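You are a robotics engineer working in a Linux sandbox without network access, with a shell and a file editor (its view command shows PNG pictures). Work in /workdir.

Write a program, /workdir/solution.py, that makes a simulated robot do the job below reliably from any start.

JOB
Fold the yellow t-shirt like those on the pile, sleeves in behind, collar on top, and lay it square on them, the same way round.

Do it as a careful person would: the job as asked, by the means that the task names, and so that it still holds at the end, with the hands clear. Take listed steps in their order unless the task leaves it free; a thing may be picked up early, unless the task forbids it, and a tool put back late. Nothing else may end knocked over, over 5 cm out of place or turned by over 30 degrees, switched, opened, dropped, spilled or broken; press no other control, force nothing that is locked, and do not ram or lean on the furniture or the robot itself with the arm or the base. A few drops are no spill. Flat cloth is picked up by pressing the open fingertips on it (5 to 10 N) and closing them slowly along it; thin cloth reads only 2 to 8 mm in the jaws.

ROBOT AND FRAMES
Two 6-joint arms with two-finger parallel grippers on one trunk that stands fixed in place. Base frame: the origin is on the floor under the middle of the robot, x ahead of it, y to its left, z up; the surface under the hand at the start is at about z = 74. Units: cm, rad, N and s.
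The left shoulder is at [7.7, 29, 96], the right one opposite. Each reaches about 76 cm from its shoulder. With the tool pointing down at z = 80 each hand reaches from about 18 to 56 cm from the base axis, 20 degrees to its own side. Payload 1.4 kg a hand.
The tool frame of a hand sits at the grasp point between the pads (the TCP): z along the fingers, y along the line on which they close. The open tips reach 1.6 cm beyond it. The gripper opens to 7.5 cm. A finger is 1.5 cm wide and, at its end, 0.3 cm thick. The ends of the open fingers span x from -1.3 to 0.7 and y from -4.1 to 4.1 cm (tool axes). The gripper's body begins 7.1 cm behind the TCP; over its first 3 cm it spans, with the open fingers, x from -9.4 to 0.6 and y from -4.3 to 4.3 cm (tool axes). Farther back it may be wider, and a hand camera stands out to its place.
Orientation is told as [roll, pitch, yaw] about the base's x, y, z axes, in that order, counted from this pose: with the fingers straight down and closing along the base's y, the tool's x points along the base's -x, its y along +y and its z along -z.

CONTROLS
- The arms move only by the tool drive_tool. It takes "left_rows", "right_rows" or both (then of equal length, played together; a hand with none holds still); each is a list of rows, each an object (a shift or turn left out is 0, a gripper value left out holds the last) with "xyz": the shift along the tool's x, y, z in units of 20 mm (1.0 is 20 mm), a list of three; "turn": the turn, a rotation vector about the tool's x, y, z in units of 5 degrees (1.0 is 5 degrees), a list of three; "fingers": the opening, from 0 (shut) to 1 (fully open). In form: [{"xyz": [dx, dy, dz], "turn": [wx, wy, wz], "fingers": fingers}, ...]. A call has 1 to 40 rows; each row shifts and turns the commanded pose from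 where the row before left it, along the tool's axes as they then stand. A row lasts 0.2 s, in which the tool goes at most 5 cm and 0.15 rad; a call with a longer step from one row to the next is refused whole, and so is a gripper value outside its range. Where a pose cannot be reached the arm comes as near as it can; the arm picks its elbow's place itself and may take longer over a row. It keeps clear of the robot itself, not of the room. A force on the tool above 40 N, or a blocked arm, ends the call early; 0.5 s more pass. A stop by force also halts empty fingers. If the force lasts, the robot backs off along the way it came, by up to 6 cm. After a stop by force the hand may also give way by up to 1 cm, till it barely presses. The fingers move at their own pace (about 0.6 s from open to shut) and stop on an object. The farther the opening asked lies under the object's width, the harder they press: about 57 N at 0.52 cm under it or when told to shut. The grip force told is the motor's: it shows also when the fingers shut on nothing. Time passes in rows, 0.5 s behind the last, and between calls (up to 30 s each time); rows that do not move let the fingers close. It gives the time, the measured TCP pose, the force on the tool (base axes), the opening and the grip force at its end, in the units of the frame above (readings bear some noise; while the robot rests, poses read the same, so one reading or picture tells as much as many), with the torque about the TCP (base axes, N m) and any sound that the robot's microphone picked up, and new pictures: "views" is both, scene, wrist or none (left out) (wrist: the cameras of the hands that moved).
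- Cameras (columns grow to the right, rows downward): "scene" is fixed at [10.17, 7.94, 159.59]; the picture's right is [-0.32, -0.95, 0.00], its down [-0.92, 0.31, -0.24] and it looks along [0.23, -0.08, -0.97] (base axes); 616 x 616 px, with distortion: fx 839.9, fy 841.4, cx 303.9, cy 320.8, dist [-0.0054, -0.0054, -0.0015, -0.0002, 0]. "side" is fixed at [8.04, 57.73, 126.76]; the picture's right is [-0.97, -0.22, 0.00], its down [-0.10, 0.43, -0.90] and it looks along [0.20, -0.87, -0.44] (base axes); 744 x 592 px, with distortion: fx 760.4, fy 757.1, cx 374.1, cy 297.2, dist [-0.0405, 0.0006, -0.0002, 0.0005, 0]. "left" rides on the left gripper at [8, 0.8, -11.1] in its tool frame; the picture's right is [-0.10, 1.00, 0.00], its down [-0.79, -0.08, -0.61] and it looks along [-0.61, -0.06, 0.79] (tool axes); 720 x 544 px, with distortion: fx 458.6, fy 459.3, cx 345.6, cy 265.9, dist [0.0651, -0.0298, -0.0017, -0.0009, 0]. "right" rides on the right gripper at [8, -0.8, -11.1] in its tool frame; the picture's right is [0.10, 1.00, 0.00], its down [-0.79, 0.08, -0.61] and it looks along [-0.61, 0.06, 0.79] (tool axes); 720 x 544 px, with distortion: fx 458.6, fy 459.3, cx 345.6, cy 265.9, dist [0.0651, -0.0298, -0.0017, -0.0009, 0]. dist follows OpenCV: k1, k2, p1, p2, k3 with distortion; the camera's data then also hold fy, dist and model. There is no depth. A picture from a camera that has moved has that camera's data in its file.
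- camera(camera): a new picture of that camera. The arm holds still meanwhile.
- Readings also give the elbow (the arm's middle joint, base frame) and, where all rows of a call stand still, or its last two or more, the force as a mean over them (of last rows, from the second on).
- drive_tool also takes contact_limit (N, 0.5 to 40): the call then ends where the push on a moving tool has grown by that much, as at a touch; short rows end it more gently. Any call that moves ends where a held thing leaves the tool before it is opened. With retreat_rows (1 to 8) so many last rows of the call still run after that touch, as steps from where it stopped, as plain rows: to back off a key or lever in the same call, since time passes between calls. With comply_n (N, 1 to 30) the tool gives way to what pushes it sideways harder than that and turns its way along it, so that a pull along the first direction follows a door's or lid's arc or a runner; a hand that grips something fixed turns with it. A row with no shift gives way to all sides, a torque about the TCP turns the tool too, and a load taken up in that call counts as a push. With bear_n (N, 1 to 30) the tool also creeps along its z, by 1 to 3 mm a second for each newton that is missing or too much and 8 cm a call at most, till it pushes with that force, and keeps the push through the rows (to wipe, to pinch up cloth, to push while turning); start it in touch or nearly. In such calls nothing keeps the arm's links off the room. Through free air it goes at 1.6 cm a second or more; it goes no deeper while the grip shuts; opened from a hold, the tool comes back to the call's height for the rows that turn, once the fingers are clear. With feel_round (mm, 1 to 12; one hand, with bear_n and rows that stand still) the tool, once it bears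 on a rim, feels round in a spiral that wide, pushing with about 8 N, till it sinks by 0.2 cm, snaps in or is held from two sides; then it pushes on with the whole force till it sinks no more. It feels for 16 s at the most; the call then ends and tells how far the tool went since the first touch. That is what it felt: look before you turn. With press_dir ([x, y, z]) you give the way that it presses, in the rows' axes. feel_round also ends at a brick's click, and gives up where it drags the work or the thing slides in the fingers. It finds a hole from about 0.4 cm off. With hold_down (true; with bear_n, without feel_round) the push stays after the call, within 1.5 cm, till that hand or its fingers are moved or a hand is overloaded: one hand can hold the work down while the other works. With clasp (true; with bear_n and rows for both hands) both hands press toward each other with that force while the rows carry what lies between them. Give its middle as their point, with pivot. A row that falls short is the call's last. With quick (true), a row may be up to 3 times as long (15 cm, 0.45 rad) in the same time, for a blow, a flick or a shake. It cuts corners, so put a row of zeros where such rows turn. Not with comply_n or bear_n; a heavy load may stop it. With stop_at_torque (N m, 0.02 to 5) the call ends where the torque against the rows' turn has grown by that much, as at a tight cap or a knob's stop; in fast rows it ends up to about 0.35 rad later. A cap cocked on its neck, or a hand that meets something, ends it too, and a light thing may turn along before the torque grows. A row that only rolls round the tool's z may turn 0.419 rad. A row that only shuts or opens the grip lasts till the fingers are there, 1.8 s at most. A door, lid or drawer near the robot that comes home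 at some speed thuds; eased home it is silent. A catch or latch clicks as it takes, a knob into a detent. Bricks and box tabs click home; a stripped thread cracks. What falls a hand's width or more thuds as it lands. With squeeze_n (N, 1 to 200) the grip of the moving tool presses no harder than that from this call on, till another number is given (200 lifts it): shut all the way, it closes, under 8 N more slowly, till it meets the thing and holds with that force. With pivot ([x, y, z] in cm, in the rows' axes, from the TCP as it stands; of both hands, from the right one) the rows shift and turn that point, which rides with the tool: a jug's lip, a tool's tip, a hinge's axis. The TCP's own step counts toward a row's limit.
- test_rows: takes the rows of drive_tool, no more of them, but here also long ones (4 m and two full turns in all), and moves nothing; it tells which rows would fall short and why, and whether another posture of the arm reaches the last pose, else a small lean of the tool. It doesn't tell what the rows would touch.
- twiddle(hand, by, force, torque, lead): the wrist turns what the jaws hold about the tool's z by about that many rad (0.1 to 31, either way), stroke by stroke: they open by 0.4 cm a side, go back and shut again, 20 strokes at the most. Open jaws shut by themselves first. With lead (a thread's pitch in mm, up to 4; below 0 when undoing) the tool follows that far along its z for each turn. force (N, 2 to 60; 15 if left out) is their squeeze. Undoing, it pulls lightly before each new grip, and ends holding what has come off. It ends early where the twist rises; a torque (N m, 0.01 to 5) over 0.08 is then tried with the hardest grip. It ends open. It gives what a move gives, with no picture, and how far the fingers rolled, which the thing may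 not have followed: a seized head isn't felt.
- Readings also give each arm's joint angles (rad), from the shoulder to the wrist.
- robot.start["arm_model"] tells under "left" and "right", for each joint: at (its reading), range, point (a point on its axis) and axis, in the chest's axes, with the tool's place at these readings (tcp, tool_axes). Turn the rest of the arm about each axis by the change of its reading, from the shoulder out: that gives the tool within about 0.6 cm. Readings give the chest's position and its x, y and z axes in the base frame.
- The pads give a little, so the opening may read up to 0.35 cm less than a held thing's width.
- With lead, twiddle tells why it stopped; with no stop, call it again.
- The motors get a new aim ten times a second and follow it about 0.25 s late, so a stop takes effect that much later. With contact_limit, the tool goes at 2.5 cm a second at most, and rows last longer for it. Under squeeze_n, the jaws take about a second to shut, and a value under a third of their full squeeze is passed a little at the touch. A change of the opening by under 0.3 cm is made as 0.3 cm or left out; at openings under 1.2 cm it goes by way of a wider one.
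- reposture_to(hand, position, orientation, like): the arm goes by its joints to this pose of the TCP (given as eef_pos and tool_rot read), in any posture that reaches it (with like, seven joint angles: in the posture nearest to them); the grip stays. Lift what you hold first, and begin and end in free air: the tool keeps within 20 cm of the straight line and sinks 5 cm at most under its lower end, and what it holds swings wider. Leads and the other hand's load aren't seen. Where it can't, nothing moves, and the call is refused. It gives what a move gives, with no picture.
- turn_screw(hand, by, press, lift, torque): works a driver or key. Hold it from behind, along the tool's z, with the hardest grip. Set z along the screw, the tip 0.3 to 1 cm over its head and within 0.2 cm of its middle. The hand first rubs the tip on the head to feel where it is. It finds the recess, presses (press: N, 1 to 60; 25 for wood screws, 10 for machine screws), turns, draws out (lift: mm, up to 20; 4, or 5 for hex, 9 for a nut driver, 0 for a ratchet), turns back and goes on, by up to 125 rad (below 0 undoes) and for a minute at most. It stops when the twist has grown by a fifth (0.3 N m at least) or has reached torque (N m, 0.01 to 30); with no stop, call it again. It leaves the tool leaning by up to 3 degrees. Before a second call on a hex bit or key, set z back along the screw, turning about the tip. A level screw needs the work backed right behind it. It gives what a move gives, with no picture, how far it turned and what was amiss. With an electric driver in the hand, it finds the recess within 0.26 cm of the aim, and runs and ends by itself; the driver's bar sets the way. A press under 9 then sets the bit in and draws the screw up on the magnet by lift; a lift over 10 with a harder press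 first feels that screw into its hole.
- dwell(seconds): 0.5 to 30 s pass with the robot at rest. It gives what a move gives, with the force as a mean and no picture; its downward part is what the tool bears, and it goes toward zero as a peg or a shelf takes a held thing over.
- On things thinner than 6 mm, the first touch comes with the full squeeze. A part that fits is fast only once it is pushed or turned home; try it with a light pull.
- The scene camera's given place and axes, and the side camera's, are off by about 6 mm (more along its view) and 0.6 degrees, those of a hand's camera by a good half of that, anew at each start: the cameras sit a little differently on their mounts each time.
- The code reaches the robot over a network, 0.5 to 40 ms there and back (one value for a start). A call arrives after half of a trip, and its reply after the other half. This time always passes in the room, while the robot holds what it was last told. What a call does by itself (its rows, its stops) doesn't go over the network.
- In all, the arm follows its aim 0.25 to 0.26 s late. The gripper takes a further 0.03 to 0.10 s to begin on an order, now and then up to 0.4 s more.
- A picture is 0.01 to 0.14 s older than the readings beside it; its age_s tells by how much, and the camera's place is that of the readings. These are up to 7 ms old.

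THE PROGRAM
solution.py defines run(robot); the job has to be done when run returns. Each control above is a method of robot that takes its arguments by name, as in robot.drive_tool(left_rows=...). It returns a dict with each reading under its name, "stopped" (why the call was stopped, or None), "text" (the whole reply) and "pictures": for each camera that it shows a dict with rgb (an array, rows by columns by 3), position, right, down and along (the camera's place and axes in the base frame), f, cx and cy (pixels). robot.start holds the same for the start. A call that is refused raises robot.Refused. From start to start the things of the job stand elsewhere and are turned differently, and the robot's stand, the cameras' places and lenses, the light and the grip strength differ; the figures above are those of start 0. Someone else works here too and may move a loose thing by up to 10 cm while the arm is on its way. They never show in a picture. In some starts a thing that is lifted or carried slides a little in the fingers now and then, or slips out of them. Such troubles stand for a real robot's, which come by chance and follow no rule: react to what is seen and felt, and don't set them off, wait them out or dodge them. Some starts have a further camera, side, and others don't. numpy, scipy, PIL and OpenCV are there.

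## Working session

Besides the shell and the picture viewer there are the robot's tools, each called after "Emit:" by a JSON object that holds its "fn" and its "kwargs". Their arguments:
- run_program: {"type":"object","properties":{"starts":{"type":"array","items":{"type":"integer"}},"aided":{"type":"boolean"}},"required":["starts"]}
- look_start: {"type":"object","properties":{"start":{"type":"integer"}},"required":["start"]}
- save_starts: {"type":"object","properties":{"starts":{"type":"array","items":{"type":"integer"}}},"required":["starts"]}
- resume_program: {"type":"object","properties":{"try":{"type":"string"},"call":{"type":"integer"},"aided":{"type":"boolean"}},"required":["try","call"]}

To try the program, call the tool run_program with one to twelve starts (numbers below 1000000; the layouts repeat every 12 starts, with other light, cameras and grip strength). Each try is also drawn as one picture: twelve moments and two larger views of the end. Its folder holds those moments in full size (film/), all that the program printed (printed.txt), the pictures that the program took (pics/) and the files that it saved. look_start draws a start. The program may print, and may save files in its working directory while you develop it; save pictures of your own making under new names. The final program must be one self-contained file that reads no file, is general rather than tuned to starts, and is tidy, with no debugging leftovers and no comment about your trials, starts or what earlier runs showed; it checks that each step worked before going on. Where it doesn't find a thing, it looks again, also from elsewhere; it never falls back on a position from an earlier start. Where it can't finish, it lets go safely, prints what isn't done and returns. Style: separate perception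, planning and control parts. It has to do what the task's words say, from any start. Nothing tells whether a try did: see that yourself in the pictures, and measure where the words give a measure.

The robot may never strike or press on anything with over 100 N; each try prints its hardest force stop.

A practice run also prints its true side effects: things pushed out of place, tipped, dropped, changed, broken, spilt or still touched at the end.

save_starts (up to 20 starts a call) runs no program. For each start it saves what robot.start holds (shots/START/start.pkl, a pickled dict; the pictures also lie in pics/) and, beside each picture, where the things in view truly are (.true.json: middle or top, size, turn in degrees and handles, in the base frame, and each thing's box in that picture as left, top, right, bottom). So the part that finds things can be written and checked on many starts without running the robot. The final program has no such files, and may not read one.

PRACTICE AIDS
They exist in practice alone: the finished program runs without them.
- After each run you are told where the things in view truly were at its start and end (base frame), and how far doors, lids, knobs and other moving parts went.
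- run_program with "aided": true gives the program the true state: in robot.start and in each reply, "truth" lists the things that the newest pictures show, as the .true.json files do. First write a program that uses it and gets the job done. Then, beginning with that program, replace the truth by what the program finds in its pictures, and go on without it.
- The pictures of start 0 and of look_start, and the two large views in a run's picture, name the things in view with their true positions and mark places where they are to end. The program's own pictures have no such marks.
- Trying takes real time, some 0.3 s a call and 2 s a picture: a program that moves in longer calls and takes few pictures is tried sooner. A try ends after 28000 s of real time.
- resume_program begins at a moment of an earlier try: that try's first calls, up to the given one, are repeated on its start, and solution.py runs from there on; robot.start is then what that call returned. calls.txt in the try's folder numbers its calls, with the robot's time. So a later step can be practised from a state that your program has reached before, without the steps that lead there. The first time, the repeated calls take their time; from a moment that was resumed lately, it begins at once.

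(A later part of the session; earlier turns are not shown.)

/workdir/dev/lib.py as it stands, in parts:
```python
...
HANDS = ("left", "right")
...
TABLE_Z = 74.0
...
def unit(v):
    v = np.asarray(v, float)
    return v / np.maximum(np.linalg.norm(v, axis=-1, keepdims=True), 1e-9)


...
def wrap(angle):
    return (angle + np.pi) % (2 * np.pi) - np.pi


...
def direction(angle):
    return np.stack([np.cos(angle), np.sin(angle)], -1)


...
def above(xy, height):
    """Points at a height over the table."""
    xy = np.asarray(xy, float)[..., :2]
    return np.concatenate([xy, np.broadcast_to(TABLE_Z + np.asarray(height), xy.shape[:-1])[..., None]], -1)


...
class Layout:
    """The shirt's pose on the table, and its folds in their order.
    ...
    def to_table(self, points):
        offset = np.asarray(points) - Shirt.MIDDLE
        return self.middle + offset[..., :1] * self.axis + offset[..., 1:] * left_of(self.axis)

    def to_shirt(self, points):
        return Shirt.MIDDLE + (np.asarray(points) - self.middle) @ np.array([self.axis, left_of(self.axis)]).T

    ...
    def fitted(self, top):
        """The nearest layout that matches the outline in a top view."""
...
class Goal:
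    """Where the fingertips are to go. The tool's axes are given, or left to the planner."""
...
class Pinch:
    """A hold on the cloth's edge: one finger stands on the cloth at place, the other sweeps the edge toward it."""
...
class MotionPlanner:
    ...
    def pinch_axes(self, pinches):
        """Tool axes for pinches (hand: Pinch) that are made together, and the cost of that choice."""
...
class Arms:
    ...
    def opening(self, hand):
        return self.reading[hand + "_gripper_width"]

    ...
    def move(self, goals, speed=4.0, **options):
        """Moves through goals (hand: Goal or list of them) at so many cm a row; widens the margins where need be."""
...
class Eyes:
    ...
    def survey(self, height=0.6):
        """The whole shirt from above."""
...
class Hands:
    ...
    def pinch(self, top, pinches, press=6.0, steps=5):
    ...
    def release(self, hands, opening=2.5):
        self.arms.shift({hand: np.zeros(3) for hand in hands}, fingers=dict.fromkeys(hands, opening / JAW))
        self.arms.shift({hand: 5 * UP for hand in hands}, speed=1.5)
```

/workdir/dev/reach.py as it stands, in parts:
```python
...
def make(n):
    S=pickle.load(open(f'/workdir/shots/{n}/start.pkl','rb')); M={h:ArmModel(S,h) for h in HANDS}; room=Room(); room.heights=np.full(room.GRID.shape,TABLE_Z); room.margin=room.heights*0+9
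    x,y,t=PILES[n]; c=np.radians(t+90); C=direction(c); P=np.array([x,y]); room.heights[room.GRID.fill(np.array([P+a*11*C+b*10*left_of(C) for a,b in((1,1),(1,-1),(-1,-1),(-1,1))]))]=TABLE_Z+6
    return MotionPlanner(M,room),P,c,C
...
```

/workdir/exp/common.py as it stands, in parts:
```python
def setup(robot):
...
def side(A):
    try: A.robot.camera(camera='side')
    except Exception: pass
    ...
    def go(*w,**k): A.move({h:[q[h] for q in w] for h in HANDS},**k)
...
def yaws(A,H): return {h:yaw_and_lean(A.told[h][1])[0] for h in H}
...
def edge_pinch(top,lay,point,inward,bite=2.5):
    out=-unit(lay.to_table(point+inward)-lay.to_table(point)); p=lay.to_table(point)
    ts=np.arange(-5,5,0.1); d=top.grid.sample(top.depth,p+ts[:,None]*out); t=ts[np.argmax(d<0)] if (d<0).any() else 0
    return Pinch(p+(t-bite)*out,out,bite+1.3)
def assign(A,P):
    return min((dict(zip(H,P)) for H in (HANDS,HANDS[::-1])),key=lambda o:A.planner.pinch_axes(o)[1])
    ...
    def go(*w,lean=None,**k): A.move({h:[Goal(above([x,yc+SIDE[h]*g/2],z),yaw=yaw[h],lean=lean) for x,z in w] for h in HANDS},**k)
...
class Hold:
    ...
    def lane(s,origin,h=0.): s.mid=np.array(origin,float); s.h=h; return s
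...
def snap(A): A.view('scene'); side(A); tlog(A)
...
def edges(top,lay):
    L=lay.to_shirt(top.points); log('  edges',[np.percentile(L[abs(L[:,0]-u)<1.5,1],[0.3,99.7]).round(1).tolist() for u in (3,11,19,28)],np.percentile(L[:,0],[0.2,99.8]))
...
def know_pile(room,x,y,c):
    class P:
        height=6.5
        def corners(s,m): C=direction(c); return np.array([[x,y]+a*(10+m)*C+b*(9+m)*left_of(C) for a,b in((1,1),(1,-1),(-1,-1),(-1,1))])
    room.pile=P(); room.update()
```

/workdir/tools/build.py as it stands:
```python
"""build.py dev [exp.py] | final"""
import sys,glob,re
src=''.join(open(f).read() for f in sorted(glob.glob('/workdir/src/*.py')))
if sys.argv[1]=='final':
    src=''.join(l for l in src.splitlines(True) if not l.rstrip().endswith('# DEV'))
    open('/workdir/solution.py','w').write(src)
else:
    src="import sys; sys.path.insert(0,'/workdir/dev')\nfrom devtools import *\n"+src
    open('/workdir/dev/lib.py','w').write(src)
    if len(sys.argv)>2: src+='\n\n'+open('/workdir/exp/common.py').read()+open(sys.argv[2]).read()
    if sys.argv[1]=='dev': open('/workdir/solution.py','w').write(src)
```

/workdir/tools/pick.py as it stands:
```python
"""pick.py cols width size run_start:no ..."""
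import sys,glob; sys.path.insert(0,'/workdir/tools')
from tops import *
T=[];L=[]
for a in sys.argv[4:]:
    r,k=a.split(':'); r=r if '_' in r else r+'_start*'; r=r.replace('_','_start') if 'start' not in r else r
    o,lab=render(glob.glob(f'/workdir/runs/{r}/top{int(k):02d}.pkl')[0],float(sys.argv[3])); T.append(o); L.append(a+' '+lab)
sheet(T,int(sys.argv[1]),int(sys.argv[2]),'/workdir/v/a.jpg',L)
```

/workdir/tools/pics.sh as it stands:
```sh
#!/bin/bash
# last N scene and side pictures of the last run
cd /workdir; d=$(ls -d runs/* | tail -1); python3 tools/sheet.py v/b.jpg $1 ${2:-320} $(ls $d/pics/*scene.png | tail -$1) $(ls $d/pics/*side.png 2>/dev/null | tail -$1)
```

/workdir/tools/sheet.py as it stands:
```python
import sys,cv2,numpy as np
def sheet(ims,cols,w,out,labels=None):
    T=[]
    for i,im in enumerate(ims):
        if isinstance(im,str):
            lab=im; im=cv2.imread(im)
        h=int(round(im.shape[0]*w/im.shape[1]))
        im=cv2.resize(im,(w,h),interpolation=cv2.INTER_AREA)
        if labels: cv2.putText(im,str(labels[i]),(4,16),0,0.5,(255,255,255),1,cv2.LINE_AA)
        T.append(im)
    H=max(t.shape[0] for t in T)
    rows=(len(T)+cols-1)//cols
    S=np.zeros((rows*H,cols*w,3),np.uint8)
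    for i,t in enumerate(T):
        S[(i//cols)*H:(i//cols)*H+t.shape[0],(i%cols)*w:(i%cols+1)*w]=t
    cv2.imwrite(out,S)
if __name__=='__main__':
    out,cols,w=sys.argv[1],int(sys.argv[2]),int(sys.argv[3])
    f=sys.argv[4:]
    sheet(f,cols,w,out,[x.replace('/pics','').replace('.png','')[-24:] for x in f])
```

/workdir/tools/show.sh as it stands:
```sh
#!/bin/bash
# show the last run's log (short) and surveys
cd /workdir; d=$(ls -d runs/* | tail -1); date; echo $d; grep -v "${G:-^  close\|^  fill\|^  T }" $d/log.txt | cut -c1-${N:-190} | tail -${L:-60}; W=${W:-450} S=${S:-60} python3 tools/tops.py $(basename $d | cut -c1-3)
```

```bash
cd /workdir; G="^  fill\|^  gap" W=480 S=48 L=40 tools/show.sh; tools/pics.sh 5
```

```text
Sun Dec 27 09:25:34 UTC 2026
runs/042_start2
t=316.2 (7s) l:[26.4 0.9 78.5] e[ 0.1 0.4 -0.5] 2.0d F[-1. -0. 0.] w7.47 r:[38.1 -4.8 79.6] e[-0.2 0.2 0.3] 2.0d F[-1. -1. 1.] w7.5  
t=316.9 (0s) l:[26.5 0.6 78.7] e[ 0.2 0.2 -0.3] 1.1d F[ 0. -1. 2.] w7.47 r:[38.3 -4.9 79.4] e[-0.1 0.1 0.1] 0.4d F[-3. -2. -1.] w7.5  
  close left [-0.8  1.1] 0.28
  close right [-0.9 -0.8] 0.44
t=318.4 (4s) l:[25.  1.7 76.6] e[ 0.1 0.2 -0.4] 0.8d F[-0. 0. 1.] w4.28 r:[40.1 -4.6 77.4] e[-0.  0.3 0.1] 0.8d F[-3. -2. 1.] w4.31  
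t=322.8 (13s) l:[27.7 0.8 74.7] e[ 0.7 -1.1 -0.1] 2.6d F[-1. 0. 6.] w0.0  
t=327.3 (14s) r:[39.7 -3.1 74.8] e[-0.2 -0.4 -0. ] 1.1d F[-2. -4. 9.] w0.22  
  HOLD 13.2 [0.0, 0.22]
1.163470126227251
  T [[41.5, 30.8, 74.6], [52.2, 26.4, 76.4], [37.6, 2.9, 77.1], [41.5, 1.7, 74.9]] [33.2, -4.6, 74.3] 0.55 77.1
34.34999999999997
t=330.5 (12s) l:[33.8 15.8 87.6] e[ 0.3 -0.3 -0.6] 1.1d F[-0. -0. -1.] w0.0 r:[45.8 11.4 88.3] e[ 0.4 0.3 -0.2] 1.9d F[-4. -2. -0.] w0.22  
  lean [array([ 25.9, -28.6]), array([ 4.7, 45.4])]
  T [[40.4, 30.7, 74.6], [52.2, 28.1, 76.3], [43.5, 13.8, 80.7], [47.0, 11.2, 81.1]] [45.8, 6.1, 82.8] 0.37 89.0
t=333.7 (12s) l:[39.9 32. 76.4] e[-0.2 -0.3 -0.6] 0.8d F[-2. 0. 1.] w0.0 r:[52.3 27.4 77.3] e[0. 0.2 0.3] 1.6d F[-3. -4. 7.] w0.22  
  lean [array([ 20.9, -12.6]), array([31.9, 61.6])]
  T [[40.2, 32.0, 74.5], [52.3, 31.3, 76.3], [48.5, 22.4, 74.5], [51.4, 20.6, 75.1]] [51.9, 20.7, 76.2] 0.31 78.2
[0.0, 0.22]
t=334.7 (6s) l:[40.2 32.1 76.4] e[ 0.1 -0.2 -0.5] 0.3d F[-0. -0. 2.] w2.51 r:[52.4 27.5 77.6] e[0.1 0.4 0.6] 1.9d F[-1. -2. 6.] w2.51  
t=336.0 (5s) l:[40.6 32.1 81.4] e[ 0.4 -0.2 -0.6] 1.1d F[ 0. -1. -1.] w2.51 r:[52.4 27.3 81.5] e[ 0.1 0.1 -0.5] 1.0d F[ 5. 4. -2.] w2.51  
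t=342.6 (7s) l:[28.3 44. 99.3] e[ 0.3 0. -0.7] 1.1d F[-1. 0. -2.] w7.5 r:[ 27.9 -43.9 99.4] e[-0.1 0.1 -0.6] 1.1d F[-1. 1. -1.] w7.47  
t=344.9 (2s) l:[42. 32.1 97.6] e[ 0.2 0. -0.4] 1.5d F[-3. -1. -1.] w7.5  
t=345.6 (0s) l:[41.8 32. 97.6] e[-0. -0.1 -0.3] 0.9d F[-4. 0. -2.] w7.5  
  T [[40.1, 32.2, 74.5], [52.4, 31.3, 76.3], [48.4, 22.4, 74.5], [51.4, 20.6, 75.5]] [52.4, 20.1, 76.5] 0.32 79.2
  SURVEY 2 area 401 t 345.6
overwrite_input=overwrite_input,
                    method=method)
    r = func(a, **kwargs)
    result = _quantile(arr,
                       quantiles=q,
    ...<2 lines>...
                       out=out,
                       weights=wgt)
    slices_having_nans = np.isnan(arr[-1, ...])
                                  ~~~^^^^^^^^^
IndexError: index -1 is out of bounds for axis 0 with size 0
```

```bash
cd /workdir; head -9 runs/042_start2/log.txt | cut -c1-220; python3 tools/sheet.py v/b.jpg 4 400 $(ls runs/042_start2/pics/*.png | head -12)
```

```text
match 0.2
resumed /workdir/runs/040_start2/cmd.jsonl
  T [[43.6, 31.4, 74.6], [52.2, 26.8, 76.5], [38.6, 4.4, 76.9], [41.1, 2.6, 74.9]] [32.2, -3.2, 74.2] 0.53 77.2
  SURVEY 1 area 659 t 309.0
Layout(middle=array([39.1, 13.8]), turn=4.282339418975403, folds=array([[-1.5,  8. ],
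       [ 1.7,  9.4]]), misfit=0.3036141984756525)
  edges [[-8.8, 7.6], [-8.4, 8.9], [-8.1, 9.8], [-7.8, 10.3]] [-0.6 37.6]
  pinch {'left': (array([27.1,  2.2]), -76.0, array([ 11.8, -46.5])), 'right': (array([39.3, -3.1]), 8.0, array([0., 0.]))} 2.7
t=316.2 (7s) l:[26.4 0.9 78.5] e[ 0.1 0.4 -0.5] 2.0d F[-1. -0. 0.] w7.47 r:[38.1 -4.8 79.6] e[-0.2 0.2 0.3] 2.0d F[-1. -1. 1.] w7.5  
```

View /workdir/v/b.jpg

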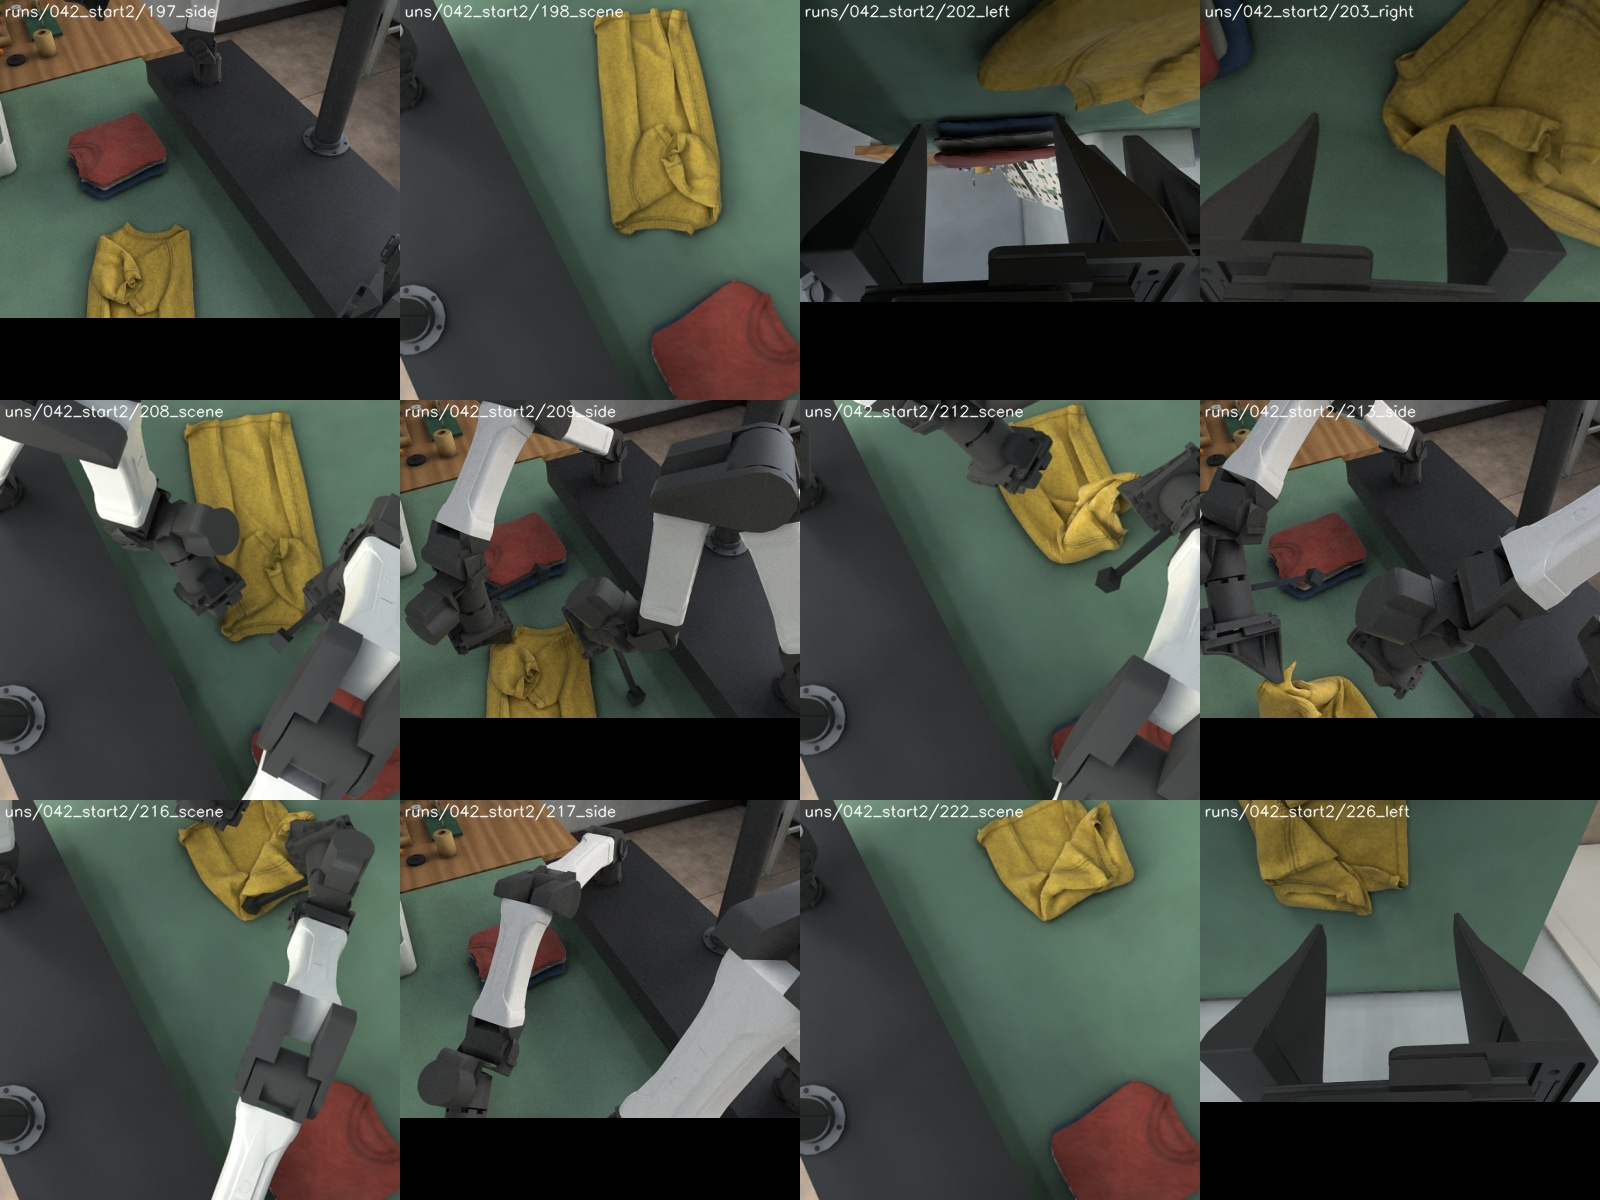

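```bash
cd /workdir; cat > dev/site.py <<'E'
import sys;sys.path.insert(0,'/workdir/dev')
from lib import *
from reach import make
pl,P,c,C=make(2); pl.room.heights[:]=TABLE_Z
def cost(lay,pts):
    pin=[Pinch(lay.to_table(np.array(p,float)),unit(lay.to_table(np.array(p)+o)-lay.to_table(np.array(p,float)))) for p,o in pts]
    d=pin[0].place-pin[1].place
    H=HANDS if d[1]>0 else HANDS[::-1]
    return pl.pinch_axes(dict(zip(H,pin)))[1]
U=np.array([1.,0]);V=np.array([0,1.])
for th in (120,135,150,165,180,195,210,225,240):
    print('theta',th,'  F1 far hem collar')
    for x in (52,47,42,37):
        o=f'{x}'
        for y in (20,14,8,2):
            lay=Layout(np.array([x,y]),np.radians(th),np.zeros((0,2))); s=1 if th>180 else -1
            cs=[cost(lay,[((2.5,-8.5*s),-U),((33,-8.5*s),U)]),cost(lay,[((2,12*s),V*s),((23.5,18.5*s),V*s)]),cost(lay,[((2.5,6.5),-U),((2.5,-6.5),-U)]),cost(lay,[((33.5,6.5),U),((33.5,-6.5),U)])]
            o+=f' |{y:3d}:'+' '.join(f'{min(k,99):4.1f}' for k in cs)
        print(o)
E
time python3 dev/site.py
```

```text
theta 120   F1 far hem collar
52 | 20: 0.2 61.1  2.8 10.9 | 14: 0.1 45.8  3.2  1.5 |  8: 0.1 32.4 17.0  1.3 |  2: 0.1 21.0 32.9  1.2
47 | 20: 0.1 39.8  2.7  2.0 | 14: 0.1 23.7  2.8  1.3 |  8: 0.1  9.4  2.9  1.2 |  2: 0.1  2.3 12.3  1.1
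42 | 20: 0.0 19.2  2.3  2.3 | 14: 0.1  2.4  2.5  1.9 |  8: 0.1  2.0  2.7  1.7 |  2: 0.1  1.6  3.0  1.6
37 | 20: 0.2  2.2  1.8  9.9 | 14: 0.2  1.6  2.1  8.9 |  8: 0.3  1.4  2.5  7.2 |  2: 0.3  1.2  2.7  3.6
theta 135   F1 far hem collar
52 | 20: 0.5 81.6  2.8  1.3 | 14: 0.4 65.0  7.6  1.1 |  8: 0.3 50.0 19.5  1.1 |  2: 0.4 36.9 33.6  1.2
47 | 20: 0.3 61.2  2.5  1.3 | 14: 0.2 43.8  2.7  1.1 |  8: 0.2 28.0  2.9  1.1 |  2: 0.3 14.0 11.9  1.2
42 | 20: 0.2 41.5  2.2  1.5 | 14: 0.2 23.2  2.3  1.7 |  8: 0.2  6.5  2.6  1.6 |  2: 0.3  1.9  2.8  1.7
37 | 20: 2.3 22.7  2.0 19.7 | 14: 2.2  3.3  1.9  3.4 |  8: 1.0  1.9  2.1  2.8 |  2: 0.9  1.5  2.2  2.7
theta 150   F1 far hem collar
52 | 20: 1.0 97.6  9.7  1.2 | 14: 0.8 79.6  7.5  1.2 |  8: 0.7 63.0 17.2  1.2 |  2: 0.6 48.2 29.3  1.2
47 | 20: 0.7 78.2  2.4  1.2 | 14: 0.5 59.4  2.7  1.2 |  8: 0.5 42.0  2.9  1.2 |  2: 0.4 26.3  6.9  1.2
42 | 20: 0.5 59.6  2.1  1.5 | 14: 0.5 39.9  2.2  1.9 |  8: 0.4 21.5  2.1  1.8 |  2: 0.4  4.8  2.6  1.6
37 | 20: 4.8 41.7  1.7  8.8 | 14: 3.6 21.0  1.5  4.8 |  8: 2.5  2.1  1.7  2.5 |  2: 3.3  1.6  1.9  2.5
theta 165   F1 far hem collar
52 | 20:25.0 99.0 34.2  1.1 | 14:10.6 89.1 19.8  1.1 |  8: 1.7 71.0 14.0  1.1 |  2: 1.4 54.5 21.0  1.0
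47 | 20: 3.7 90.3 12.9  1.2 | 14: 1.0 70.0  2.8  1.2 |  8: 1.0 51.1  2.6  1.2 |  2: 0.9 33.5  2.7  1.1
42 | 20: 1.0 72.8  2.1  1.4 | 14: 0.8 51.6  1.8  1.4 |  8: 0.6 31.6  1.8  1.4 |  2: 0.6 13.1  1.9  1.5
37 | 20: 4.5 56.1  1.1  6.8 | 14: 3.3 34.0  1.1  2.4 |  8: 2.3 13.0  1.0  2.5 |  2: 2.2  1.7  1.4  2.7
theta 180   F1 far hem collar
52 | 20:49.3 99.0 56.1  0.9 | 14:34.2 93.2 40.5  0.9 |  8:21.1 73.7 26.7  1.0 |  2:10.2 55.6 20.1  1.0
47 | 20:28.5 97.0 35.1  1.0 | 14:12.6 75.3 18.5  1.0 |  8: 2.5 54.9  3.7  1.0 |  2: 2.1 35.7  2.5  1.1
42 | 20: 8.3 80.7 14.7  1.1 | 14: 1.4 58.2  2.2  1.1 |  8: 1.3 36.8  1.7  1.1 |  2: 1.2 16.4  1.6  1.1
37 | 20: 2.7 65.4  1.5  3.3 | 14: 2.4 41.9  1.2  3.6 |  8: 2.2 19.8  1.1  3.9 |  2: 2.5  2.1  1.0  3.8
theta 195   F1 far hem collar
52 | 20: 2.1  9.3 74.6  1.0 | 14: 1.7 18.8 57.4  1.0 |  8: 1.5 30.5 42.0  0.9 |  2: 1.5 44.3 28.7  1.0
47 | 20: 1.6  1.7 54.2  1.0 | 14: 1.3  1.7 36.3  1.0 |  8: 1.0  8.1 20.1  1.0 |  2: 0.9 22.7  5.7  1.1
42 | 20: 1.2  1.3 34.8  1.1 | 14: 0.9  1.4 16.0  1.2 |  8: 0.8  1.4  2.5  1.2 |  2: 0.8  1.9  2.0  1.2
37 | 20:14.0  0.9 16.3  5.4 | 14: 6.4  1.0  2.0  4.8 |  8: 2.1  1.2  1.6  4.5 |  2: 2.2  1.4  1.5  3.0
theta 210   F1 far hem collar
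52 | 20: 1.1 10.8 88.7  0.9 | 14: 0.8 18.0 70.3  1.0 |  8: 0.7 27.5 53.5  1.1 |  2: 0.6 39.2 38.5  1.2
47 | 20: 0.8  1.3 69.3  1.0 | 14: 0.6  1.6 50.3  1.1 |  8: 0.5  4.3 32.7  1.2 |  2: 0.4 16.8 16.7  1.3
42 | 20: 0.7  1.0 51.1  1.3 | 14: 0.6  1.1 31.1  1.3 |  8: 0.5  1.4 12.5  1.4 |  2: 0.5  1.7  2.8  1.6
37 | 20: 7.9  0.8 33.7  4.2 | 14: 3.6  0.9 12.6  3.3 |  8: 2.3  1.0  2.6  2.9 |  2: 2.7  1.4  2.1  2.6
theta 225   F1 far hem collar
52 | 20: 0.6  7.9 98.3  1.3 | 14: 0.4 12.5 78.7  1.3 |  8: 0.3 19.7 60.7  1.2 |  2: 0.3 29.3 44.0  1.2
47 | 20: 0.4  1.4 80.1  1.2 | 14: 0.3  1.5 59.9  1.3 |  8: 0.2  1.7 41.0  1.3 |  2: 0.2  5.9 23.1  1.2
42 | 20: 0.4  0.9 63.0  1.7 | 14: 0.4  1.1 41.9  1.7 |  8: 0.3  1.3 21.7  1.8 |  2: 0.3  1.6  3.1  1.6
37 | 20: 1.7  0.8 46.8  2.4 | 14: 1.0  0.8 24.6  2.5 |  8: 0.9  0.9  3.2  2.5 |  2: 1.0  1.2  2.5  2.6
theta 240   F1 far hem collar
52 | 20: 0.3 22.4 99.0  2.1 | 14: 0.2  8.7 82.1  1.8 |  8: 0.2  7.2 62.8  1.4 |  2: 0.1 14.7 44.6  1.2
47 | 20: 0.2  1.8 86.0  1.8 | 14: 0.2  1.7 64.5  1.6 |  8: 0.2  1.8 44.3  1.3 |  2: 0.1  2.0 24.6  1.2
42 | 20: 0.3  1.1 70.0  2.0 | 14: 0.2  1.1 47.9  1.8 |  8: 0.2  1.2 26.0  1.9 |  2: 0.2  1.5  5.4  1.6
37 | 20: 0.5  0.7 55.1  2.0 | 14: 0.4  0.7 31.7  1.8 |  8: 0.4  0.8  8.7  1.8 |  2: 0.4  1.1  2.8  1.9
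real	0m53.715s
user	0m40.102s
sys	0m13.760s
```

```bash
cd /workdir; cat >> exp/common.py <<'E'
STRIP=np.array([[-np.pi/2,8.5],[np.pi/2,8.5]])
def drag(A,Hd,top,lay,centre,turn,z=2.0,vs=(0,0)):
    pin=assign(A,[edge_pinch(top,lay,np.array([0,vs[0]]),np.array([1.,0]),2.5),edge_pinch(top,lay,np.array([36,vs[1]]),np.array([-1.,0]),2.5)])
    Hd.pinch(top,pin); log('  w',[A.opening(h) for h in HANDS]); P={h:lay.to_shirt(p.place) for h,p in pin.items()}; yaw=yaws(A,HANDS); d=wrap(turn-lay.turn)
    ls=[Layout(lay.middle+(np.array(centre)-lay.middle)*t,lay.turn+d*t,lay.folds) for t in np.linspace(0,1,5)]
    A.move({h:[Goal(above(l.to_table(P[h]),z),yaw=yaw[h]+l.turn-lay.turn) for l in ls] for h in HANDS},speed=2); Hd.release(HANDS); return ls[-1]
E
cat > exp/e11.py <<'E'
def main(robot):
    A,E,Hd,room=setup(robot); know_pile(room,31.5,-24.2,0.07)
    top=E.survey(); lay=Layout(np.array([39.2,13.7]),4.275,STRIP).fitted(top); log(lay); edges(top,lay)
    lay=drag(A,Hd,top,lay,(41.5,4),np.radians(200))
    top=E.survey(); lay=lay.fitted(top); log(lay); edges(top,lay); side(A)
E
python3 tools/build.py dev exp/e11.py
```

```text
(no output)
```

Emit:
{"fn": "resume_program", "kwargs": {"try": "040_start2", "call": 160, "aided": true}}

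```text
start 2: the program ran to its end; ended at 340 s after 21 calls; force stops 0; side effects: none; picture: runs/043_start2/film.png
truly, at the start (base frame, cm): yellow t-shirt middle [36.7, 1.5, 76.2], its own corners (two of the hem, then the upper outer ends) [[32.2, -4.2, 75.7], [31.8, -1.0, 74.1], [37.6, -1.3, 74.1], [29.4, 10.5, 74.1]], the middle of its top edge [39.8, 3.7, 74.4], 23% lying open; folded red t-shirt middle [31.5, -24.2, 79.1], turned -86.0 degrees; folded white t-shirt middle [31.4, -24.6, 77.0], turned -85.0 degrees; folded blue t-shirt middle [32.0, -24.2, 75.0], turned -88.0 degrees
truly, at the end (base frame, cm): yellow t-shirt middle [41.4, 3.5, 74.8], its own corners (two of the hem, then the upper outer ends) [[57.1, 13.1, 76.6], [60.8, 4.2, 76.2], [35.4, -1.0, 76.9], [36.2, -4.1, 74.9]], the middle of its top edge [25.6, -2.8, 74.7], 53% lying open; folded red t-shirt middle [31.5, -24.2, 79.1], turned -86.0 degrees; folded white t-shirt middle [31.4, -24.6, 77.0], turned -85.0 degrees; folded blue t-shirt middle [32.0, -24.2, 75.0], turned -88.0 degrees; twine spool middle [35.8, -79.5, 77.7], turned -90.0 degrees
```

```bash
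cd /workdir; G="^  fill\|^  gap\|^t=" W=480 S=48 L=40 tools/show.sh
```

```text
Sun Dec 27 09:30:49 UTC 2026
runs/043_start2
match 0.2
resumed /workdir/runs/040_start2/cmd.jsonl
  T [[43.6, 31.4, 74.6], [52.2, 26.8, 76.5], [38.6, 4.4, 76.9], [41.1, 2.6, 74.9]] [32.2, -3.2, 74.2] 0.53 77.2
  SURVEY 1 area 659 t 309.0
Layout(middle=array([39.1, 13.8]), turn=4.282339418975403, folds=array([[-1.5,  8. ],
       [ 1.7,  9.4]]), misfit=0.3036141984756525)
  edges [[-8.8, 7.6], [-8.4, 8.9], [-8.1, 9.8], [-7.8, 10.3]] [-0.6 37.6]
  pinch {'left': (array([46.1, 29. ]), -19.0, array([0., 0.])), 'right': (array([32.6, -0.4]), -23.0, array([ 5.5, -2.3]))} 0.16
  close left [ 0.6 -0.6] 0.46
  close right [-0.9  0. ] 0.52
  w [0.28, 0.15]
  T [[57.1, 13.1, 76.6], [60.8, 4.2, 76.2], [35.4, -1.0, 76.9], [36.2, -4.1, 74.9]] [25.6, -2.8, 74.7] 0.53 77.9
  SURVEY 2 area 661 t 339.9
Layout(middle=array([41.5,  5. ]), turn=3.5251883473134886, folds=array([[-1.5,  8.2],
       [ 1.6,  9.4]]), misfit=0.28717675628822187)
  edges [[-8.2, 8.3], [-8.7, 8.8], [-8.5, 9.4], [-8.0, 10.1]] [-0.6 37.6]
```

View /workdir/v/a.jpg

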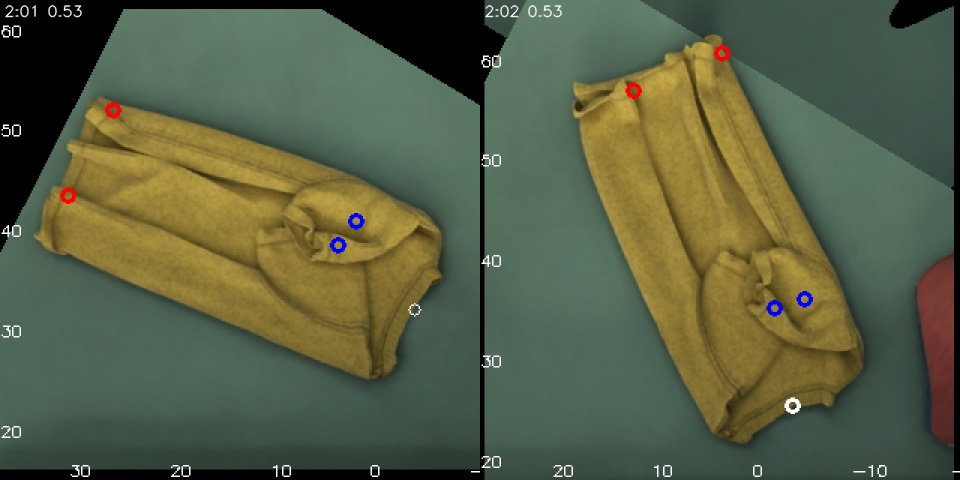

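```bash
cd /workdir; cat >> exp/common.py <<'E'
def end_pinches(A,top,lay,u,inward,vs,bite,height=0.8):
    pin=assign(A,[edge_pinch(top,lay,np.array([u,v]),np.array([inward,0.]),bite) for v in vs])
    for p in pin.values(): p.height=height
    return pin
def extent(top,lay):
    L=lay.to_shirt(top.points); r=np.percentile(L,[0.3,99.7],axis=0).T; log('  extent',r,r[:,1]-r[:,0]); return r
E
cat > exp/e12.py <<'E'
def main(robot):
    A,E,Hd,room=setup(robot); know_pile(room,31.5,-24.2,0.07)
    top=E.survey(); lay=Layout(np.array([41.5,5]),3.525,STRIP).fitted(top); log(lay); edges(top,lay)
    pin=end_pinches(A,top,lay,35.5,-1,(-5.8,7.2),3.0)
    H=Hold(A,Hd,top,pin); snap(A)
    n=np.mean([lay.to_shirt(p.place)[0] for p in pin.values()]); log(n); D=n-1.5
    H.go((2,5),(7,11),(D/2-1,14.5)); snap(A)
    H.go((D-8,11),(D-2,6),(D,3)); snap(A)
    log([A.opening(h) for h in HANDS]); Hd.release(HANDS)
    top=E.survey(); extent(top,lay); side(A)
E
python3 tools/build.py dev exp/e12.py
```

```text
(no output)
```

Emit:
{"fn": "resume_program", "kwargs": {"try": "043_start2", "call": 181, "aided": true}}

```text
start 2: the program ran to its end; ended at 390 s after 35 calls; force stops 0; side effects: none; picture: runs/044_start2/film.png
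truly, at the start (base frame, cm): yellow t-shirt middle [36.7, 1.5, 76.2], its own corners (two of the hem, then the upper outer ends) [[32.2, -4.2, 75.7], [31.8, -1.0, 74.1], [37.6, -1.3, 74.1], [29.4, 10.5, 74.1]], the middle of its top edge [39.8, 3.7, 74.4], 23% lying open; folded red t-shirt middle [31.5, -24.2, 79.1], turned -86.0 degrees; folded white t-shirt middle [31.4, -24.6, 77.0], turned -85.0 degrees; folded blue t-shirt middle [32.0, -24.2, 75.0], turned -88.0 degrees
truly, at the end (base frame, cm): yellow t-shirt middle [53.2, 9.9, 75.4], its own corners (two of the hem, then the upper outer ends) [[60.0, 15.1, 74.5], [62.4, 3.9, 75.3], [55.5, 7.7, 74.5], [52.8, 7.7, 75.6]], the middle of its top edge [60.8, 12.1, 76.8], 28% lying open; folded red t-shirt middle [31.5, -24.2, 79.1], turned -86.0 degrees; folded white t-shirt middle [31.4, -24.6, 77.0], turned -85.0 degrees; folded blue t-shirt middle [32.0, -24.2, 75.0], turned -88.0 degrees; twine spool middle [35.8, -79.5, 77.7], turned -90.0 degrees
```

```bash
cd /workdir; G="^  fill\|^  gap\|^t=" W=400 S=40 L=40 tools/show.sh; d=$(ls -d runs/* | tail -1); python3 tools/sheet.py v/b.jpg 4 400 $(ls $d/pics/*scene.png | tail -4) v/a.jpg
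```

```text
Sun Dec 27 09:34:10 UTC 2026
runs/044_start2
match 0.04
resumed /workdir/runs/043_start2/cmd.jsonl
  T [[57.1, 13.1, 76.6], [60.8, 4.2, 76.2], [35.4, -1.0, 76.9], [36.2, -4.1, 74.9]] [25.6, -2.8, 74.7] 0.53 77.9
  SURVEY 1 area 661 t 348.3
Layout(middle=array([41.7,  4.7]), turn=3.5353438355075535, folds=array([[-1.6,  8.6],
       [ 1.6,  8.9]]), misfit=0.28612767125456745)
  edges [[-8.5, 8.0], [-9.0, 8.4], [-8.9, 9.0], [-8.5, 9.6]] [-0.6 37.6]
  pinch {'left': (array([24.7,  3.9]), 52.0, array([-18.5, -23.6])), 'right': (array([31. , -7.6]), 103.0, array([-5.5, 23.4]))} 2.62
  close left [-0.6  0.4] 0.69
  close right [-0.4 -0.4] 0.35
  HOLD 13.1 [0.25, 0.28]
  T [[56.5, 13.7, 76.6], [60.9, 4.4, 76.1], [35.1, -1.1, 77.0], [35.8, -4.2, 75.0]] [26.2, -3.2, 75.5] 0.53 77.9
34.299999999999976
  lean [array([  3.4, -18.1]), array([11.3, 44.2])]
  T [[56.6, 13.7, 76.4], [60.9, 4.4, 76.1], [48.1, 4.5, 82.2], [46.2, 2.9, 79.2]] [40.9, 3.6, 87.7] 0.31 90.7
  lean [array([  8.7, -16.2]), array([13.1, 43.7])]
  T [[59.6, 15.0, 74.7], [62.6, 4.3, 75.8], [55.6, 7.7, 74.5], [53.1, 7.8, 75.8]] [56.6, 11.6, 78.6] 0.26 81.5
[0.22, 0.25]
  T [[60.0, 15.1, 74.5], [62.4, 3.9, 75.3], [55.5, 7.7, 74.5], [52.8, 7.7, 75.6]] [60.8, 12.1, 76.8] 0.28 78.3
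  SURVEY 2 area 352 t 390.0
  extent [[ -5.5  15. ]
 [-11.    8.7]] [20.5 19.7]
```

View /workdir/v/b.jpg

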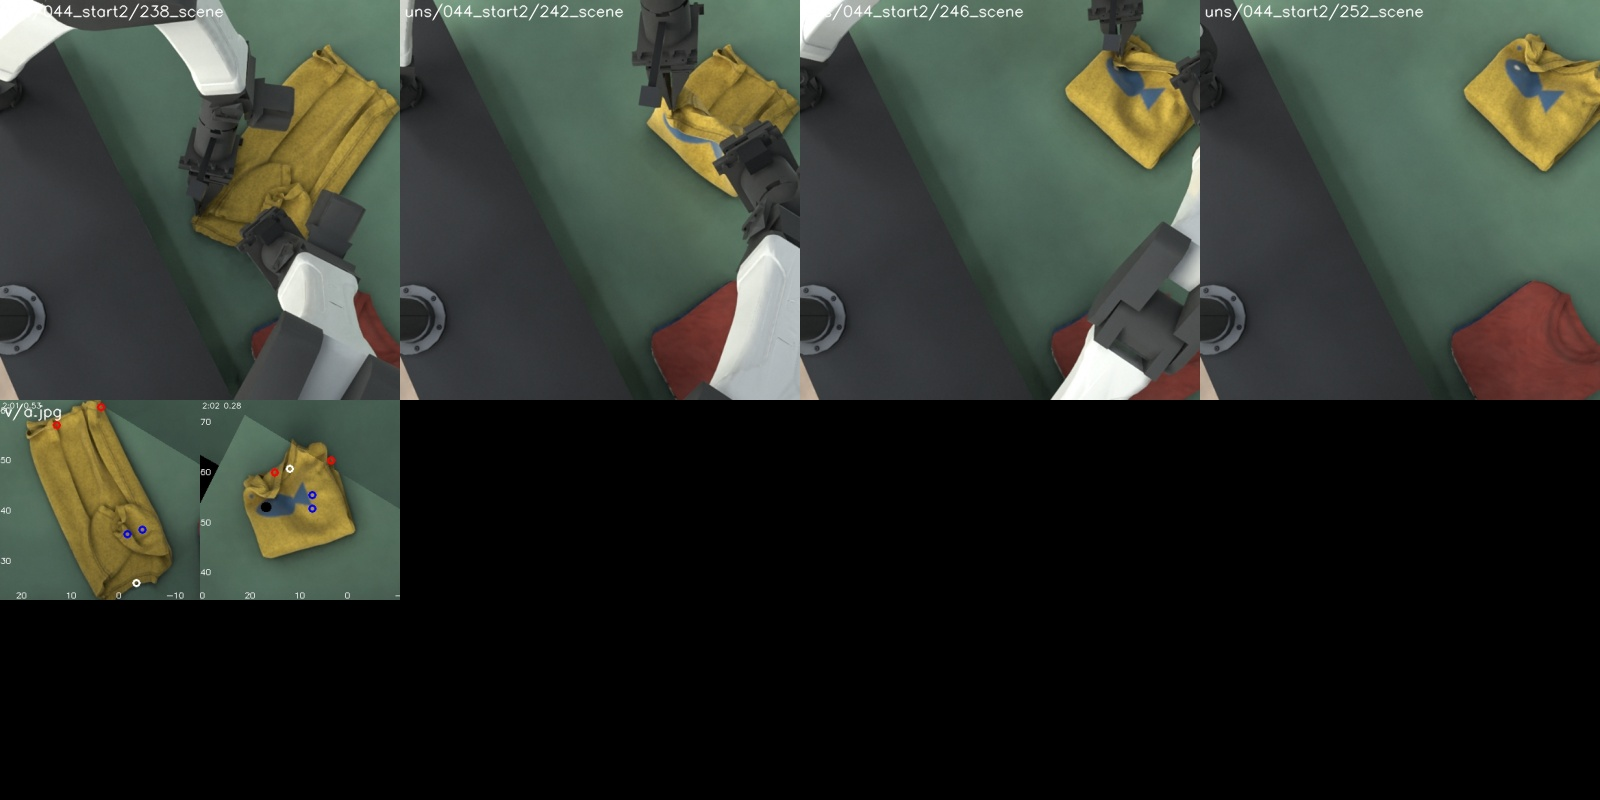

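```bash
cd /workdir; python3 tools/pick.py 1 700 32 044:2; ls runs/044_start2/pics/*.png | tail -4
```

```text
runs/044_start2/pics/247_side.png
runs/044_start2/pics/252_scene.png
runs/044_start2/pics/256_left.png
runs/044_start2/pics/257_side.png
```

View /workdir/v/a.jpg

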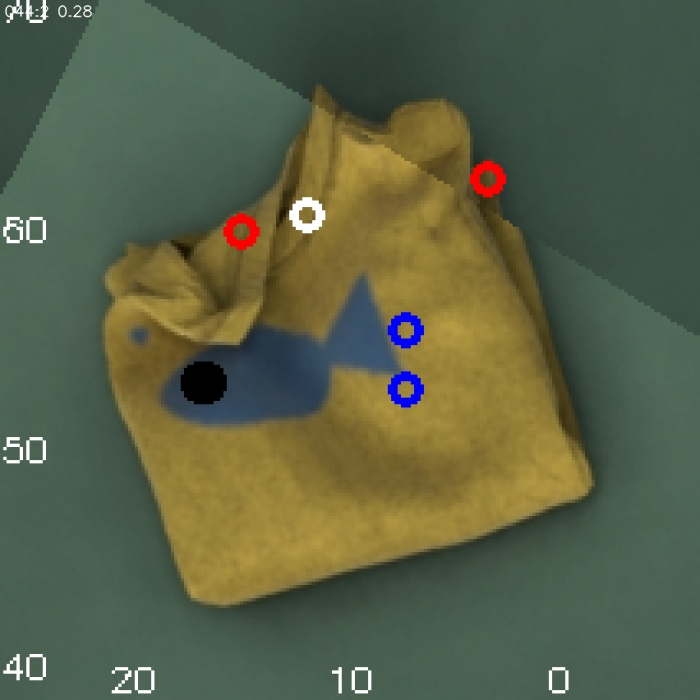

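```bash
cd /workdir; cat >> exp/common.py <<'E'
def place(A,Hd,H,n,pile,c,size=19.9,hp=6.1):
    """n: from the grip to the fold"""
    H.go(*[(-n*(1-np.cos(t))+1,1+n*np.sin(t)) for t in (0.35,0.75,1.15,1.57)],(-n,n+hp+4)); snap(A)
    H.lane(np.array(pile)-size/2*direction(c),c); H.go((0.5,n+hp+4)); snap(A)
    H.go((1,n+hp-0.5),*[(n*np.cos(t),hp+0.5+(n-1)*np.sin(t)) for t in (1.2,0.85)],speed=2); snap(A)
    H.go((n*0.88,hp+7),(n,hp+2.2),speed=2); snap(A); log([A.opening(h) for h in HANDS]); Hd.release(HANDS)
E
cat > exp/e13.py <<'E'
def main(robot):
    A,E,Hd,room=setup(robot); know_pile(room,31.5,-24.2,0.07)
    top=E.survey(); lay=Layout(np.array([41.7,4.7]),3.535,STRIP); r=extent(top,lay)
    pin=assign(A,[Pinch(lay.to_table(np.array([u,v])),-lay.axis,5.5,0.8) for u,v in ((2.8,-7.5),(1.5,5.0))])
    H=Hold(A,Hd,top,pin); snap(A)
    place(A,Hd,H,r[0,1]-0.8,(31.5,-24.2),0.07)
    top=E.survey(7); side(A)
E
python3 tools/build.py dev exp/e13.py; tail -1 runs/044_start2/calls.txt
```

```text
216 390.4 s camera
```

Emit:
{"fn": "resume_program", "kwargs": {"try": "044_start2", "call": 216, "aided": true}}

```text
start 2: the program ran to its end; ended at 447 s after 47 calls; force stops 0; side effects: none; picture: runs/045_start2/film.png
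truly, at the start (base frame, cm): yellow t-shirt middle [36.7, 1.5, 76.2], its own corners (two of the hem, then the upper outer ends) [[32.2, -4.2, 75.7], [31.8, -1.0, 74.1], [37.6, -1.3, 74.1], [29.4, 10.5, 74.1]], the middle of its top edge [39.8, 3.7, 74.4], 23% lying open; folded red t-shirt middle [31.5, -24.2, 79.1], turned -86.0 degrees; folded white t-shirt middle [31.4, -24.6, 77.0], turned -85.0 degrees; folded blue t-shirt middle [32.0, -24.2, 75.0], turned -88.0 degrees
truly, at the end (base frame, cm): yellow t-shirt middle [29.7, -23.7, 81.7], its own corners (two of the hem, then the upper outer ends) [[38.9, -21.5, 80.2], [27.4, -20.3, 80.2], [27.4, -33.2, 80.1], [30.4, -26.6, 80.2]], the middle of its top edge [37.5, -24.9, 81.7], 30% lying open; folded red t-shirt middle [31.5, -24.2, 79.1], turned -86.0 degrees; folded white t-shirt middle [31.4, -24.6, 77.0], turned -85.0 degrees; folded blue t-shirt middle [32.0, -24.2, 75.0], turned -88.0 degrees; twine spool middle [35.8, -79.5, 77.7], turned -90.0 degrees; clothes basket middle [63.8, -46.5, 78.2], turned -90.0 degrees
```

```bash
cd /workdir; G="^  fill\|^  gap\|^t=" W=400 S=40 L=40 tools/show.sh; tools/pics.sh 6 300
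```

```text
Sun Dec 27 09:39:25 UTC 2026
runs/045_start2
match 0.02
resumed /workdir/runs/044_start2/cmd.jsonl
  T [[60.0, 15.1, 74.5], [62.4, 3.9, 75.3], [55.5, 7.7, 74.5], [52.8, 7.7, 75.6]] [60.8, 12.1, 76.8] 0.28 78.3
  SURVEY 1 area 352 t 397.9
  extent [[ -5.5  15. ]
 [-11.    8.7]] [20.4 19.7]
  pinch {'left': (array([53.8, 17.8]), 98.0, array([  3.9, -29.7])), 'right': (array([59.8,  6.8]), 34.0, array([39.8, 26.8]))} 6.28
  close left [ 0.8 -1.2] 0.15
  close right [ 0.1 -1.1] 0.12
  HOLD 12.6 [0.87, 0.31]
  T [[57.1, 14.4, 75.3], [63.4, 3.5, 75.0], [56.2, 6.8, 74.5], [53.4, 6.7, 75.5]] [58.9, 10.3, 78.0] 0.25 79.3
  lean [array([  4., -18.]), array([14.4, 27.8])]
  T [[43.8, 8.7, 96.0], [47.2, 12.0, 76.8], [50.3, 0.3, 87.5], [45.4, 3.0, 89.4]] [45.2, 4.7, 97.7] 0.16 99.5
  lean [array([ -4.7, -30.9]), array([13.8, 27.2])]
  T [[21.0, -20.6, 98.1], [27.2, -20.3, 80.2], [24.5, -32.3, 89.8], [20.7, -27.7, 93.0]] [19.8, -24.0, 100.2] 0.16 103.6
  lean [array([  0.3, -31.3]), array([12.6, 27.8])]
  T [[29.5, -20.0, 90.2], [27.3, -20.4, 80.2], [27.1, -33.3, 80.8], [28.5, -27.2, 85.1]] [28.0, -23.8, 92.3] 0.19 95.9
  lean [array([  2.7, -31.2]), array([12.1, 27.9])]
  T [[34.6, -20.1, 82.7], [27.4, -20.3, 80.2], [27.4, -33.2, 80.1], [30.5, -26.9, 80.2]] [33.3, -24.1, 84.7] 0.25 87.5
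[0.81, 0.31]
  T [[38.9, -21.5, 80.2], [27.4, -20.3, 80.2], [27.4, -33.2, 80.1], [30.4, -26.6, 80.2]] [37.5, -24.9, 81.7] 0.3 85.6
  SURVEY 2 area 356 t 446.8
```

View /workdir/v/b.jpg

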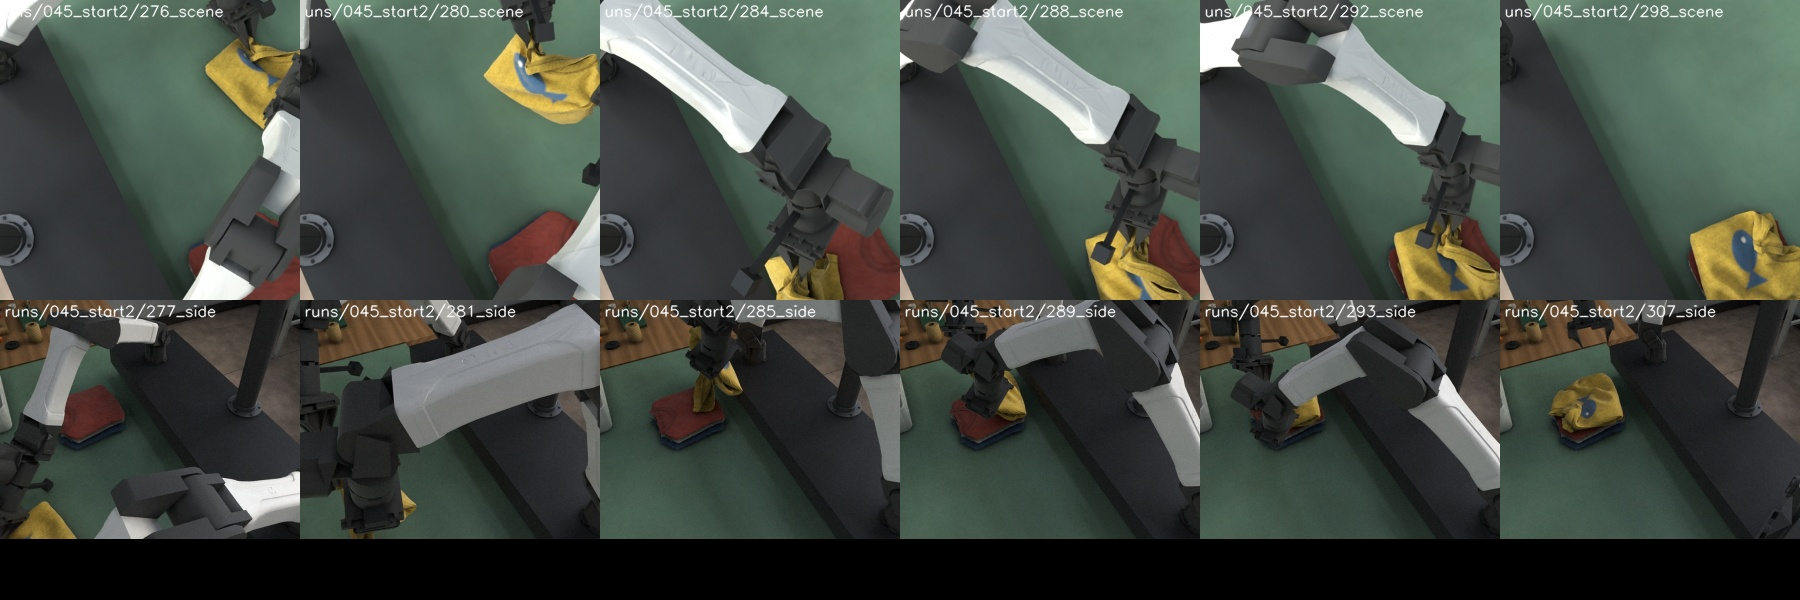

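```bash
cd /workdir; python3 tools/pick.py 1 600 34 045:2; d=runs/045_start2; ls $d/pics/*.png | tail -5; python3 tools/sheet.py v/b.jpg 3 600 v/a.jpg $(ls $d/pics/*right.png | tail -1) $(ls $d/pics/*side.png | tail -1)
```

```text
runs/045_start2/pics/293_side.png
runs/045_start2/pics/298_scene.png
runs/045_start2/pics/302_right.png
runs/045_start2/pics/306_right.png
runs/045_start2/pics/307_side.png
```

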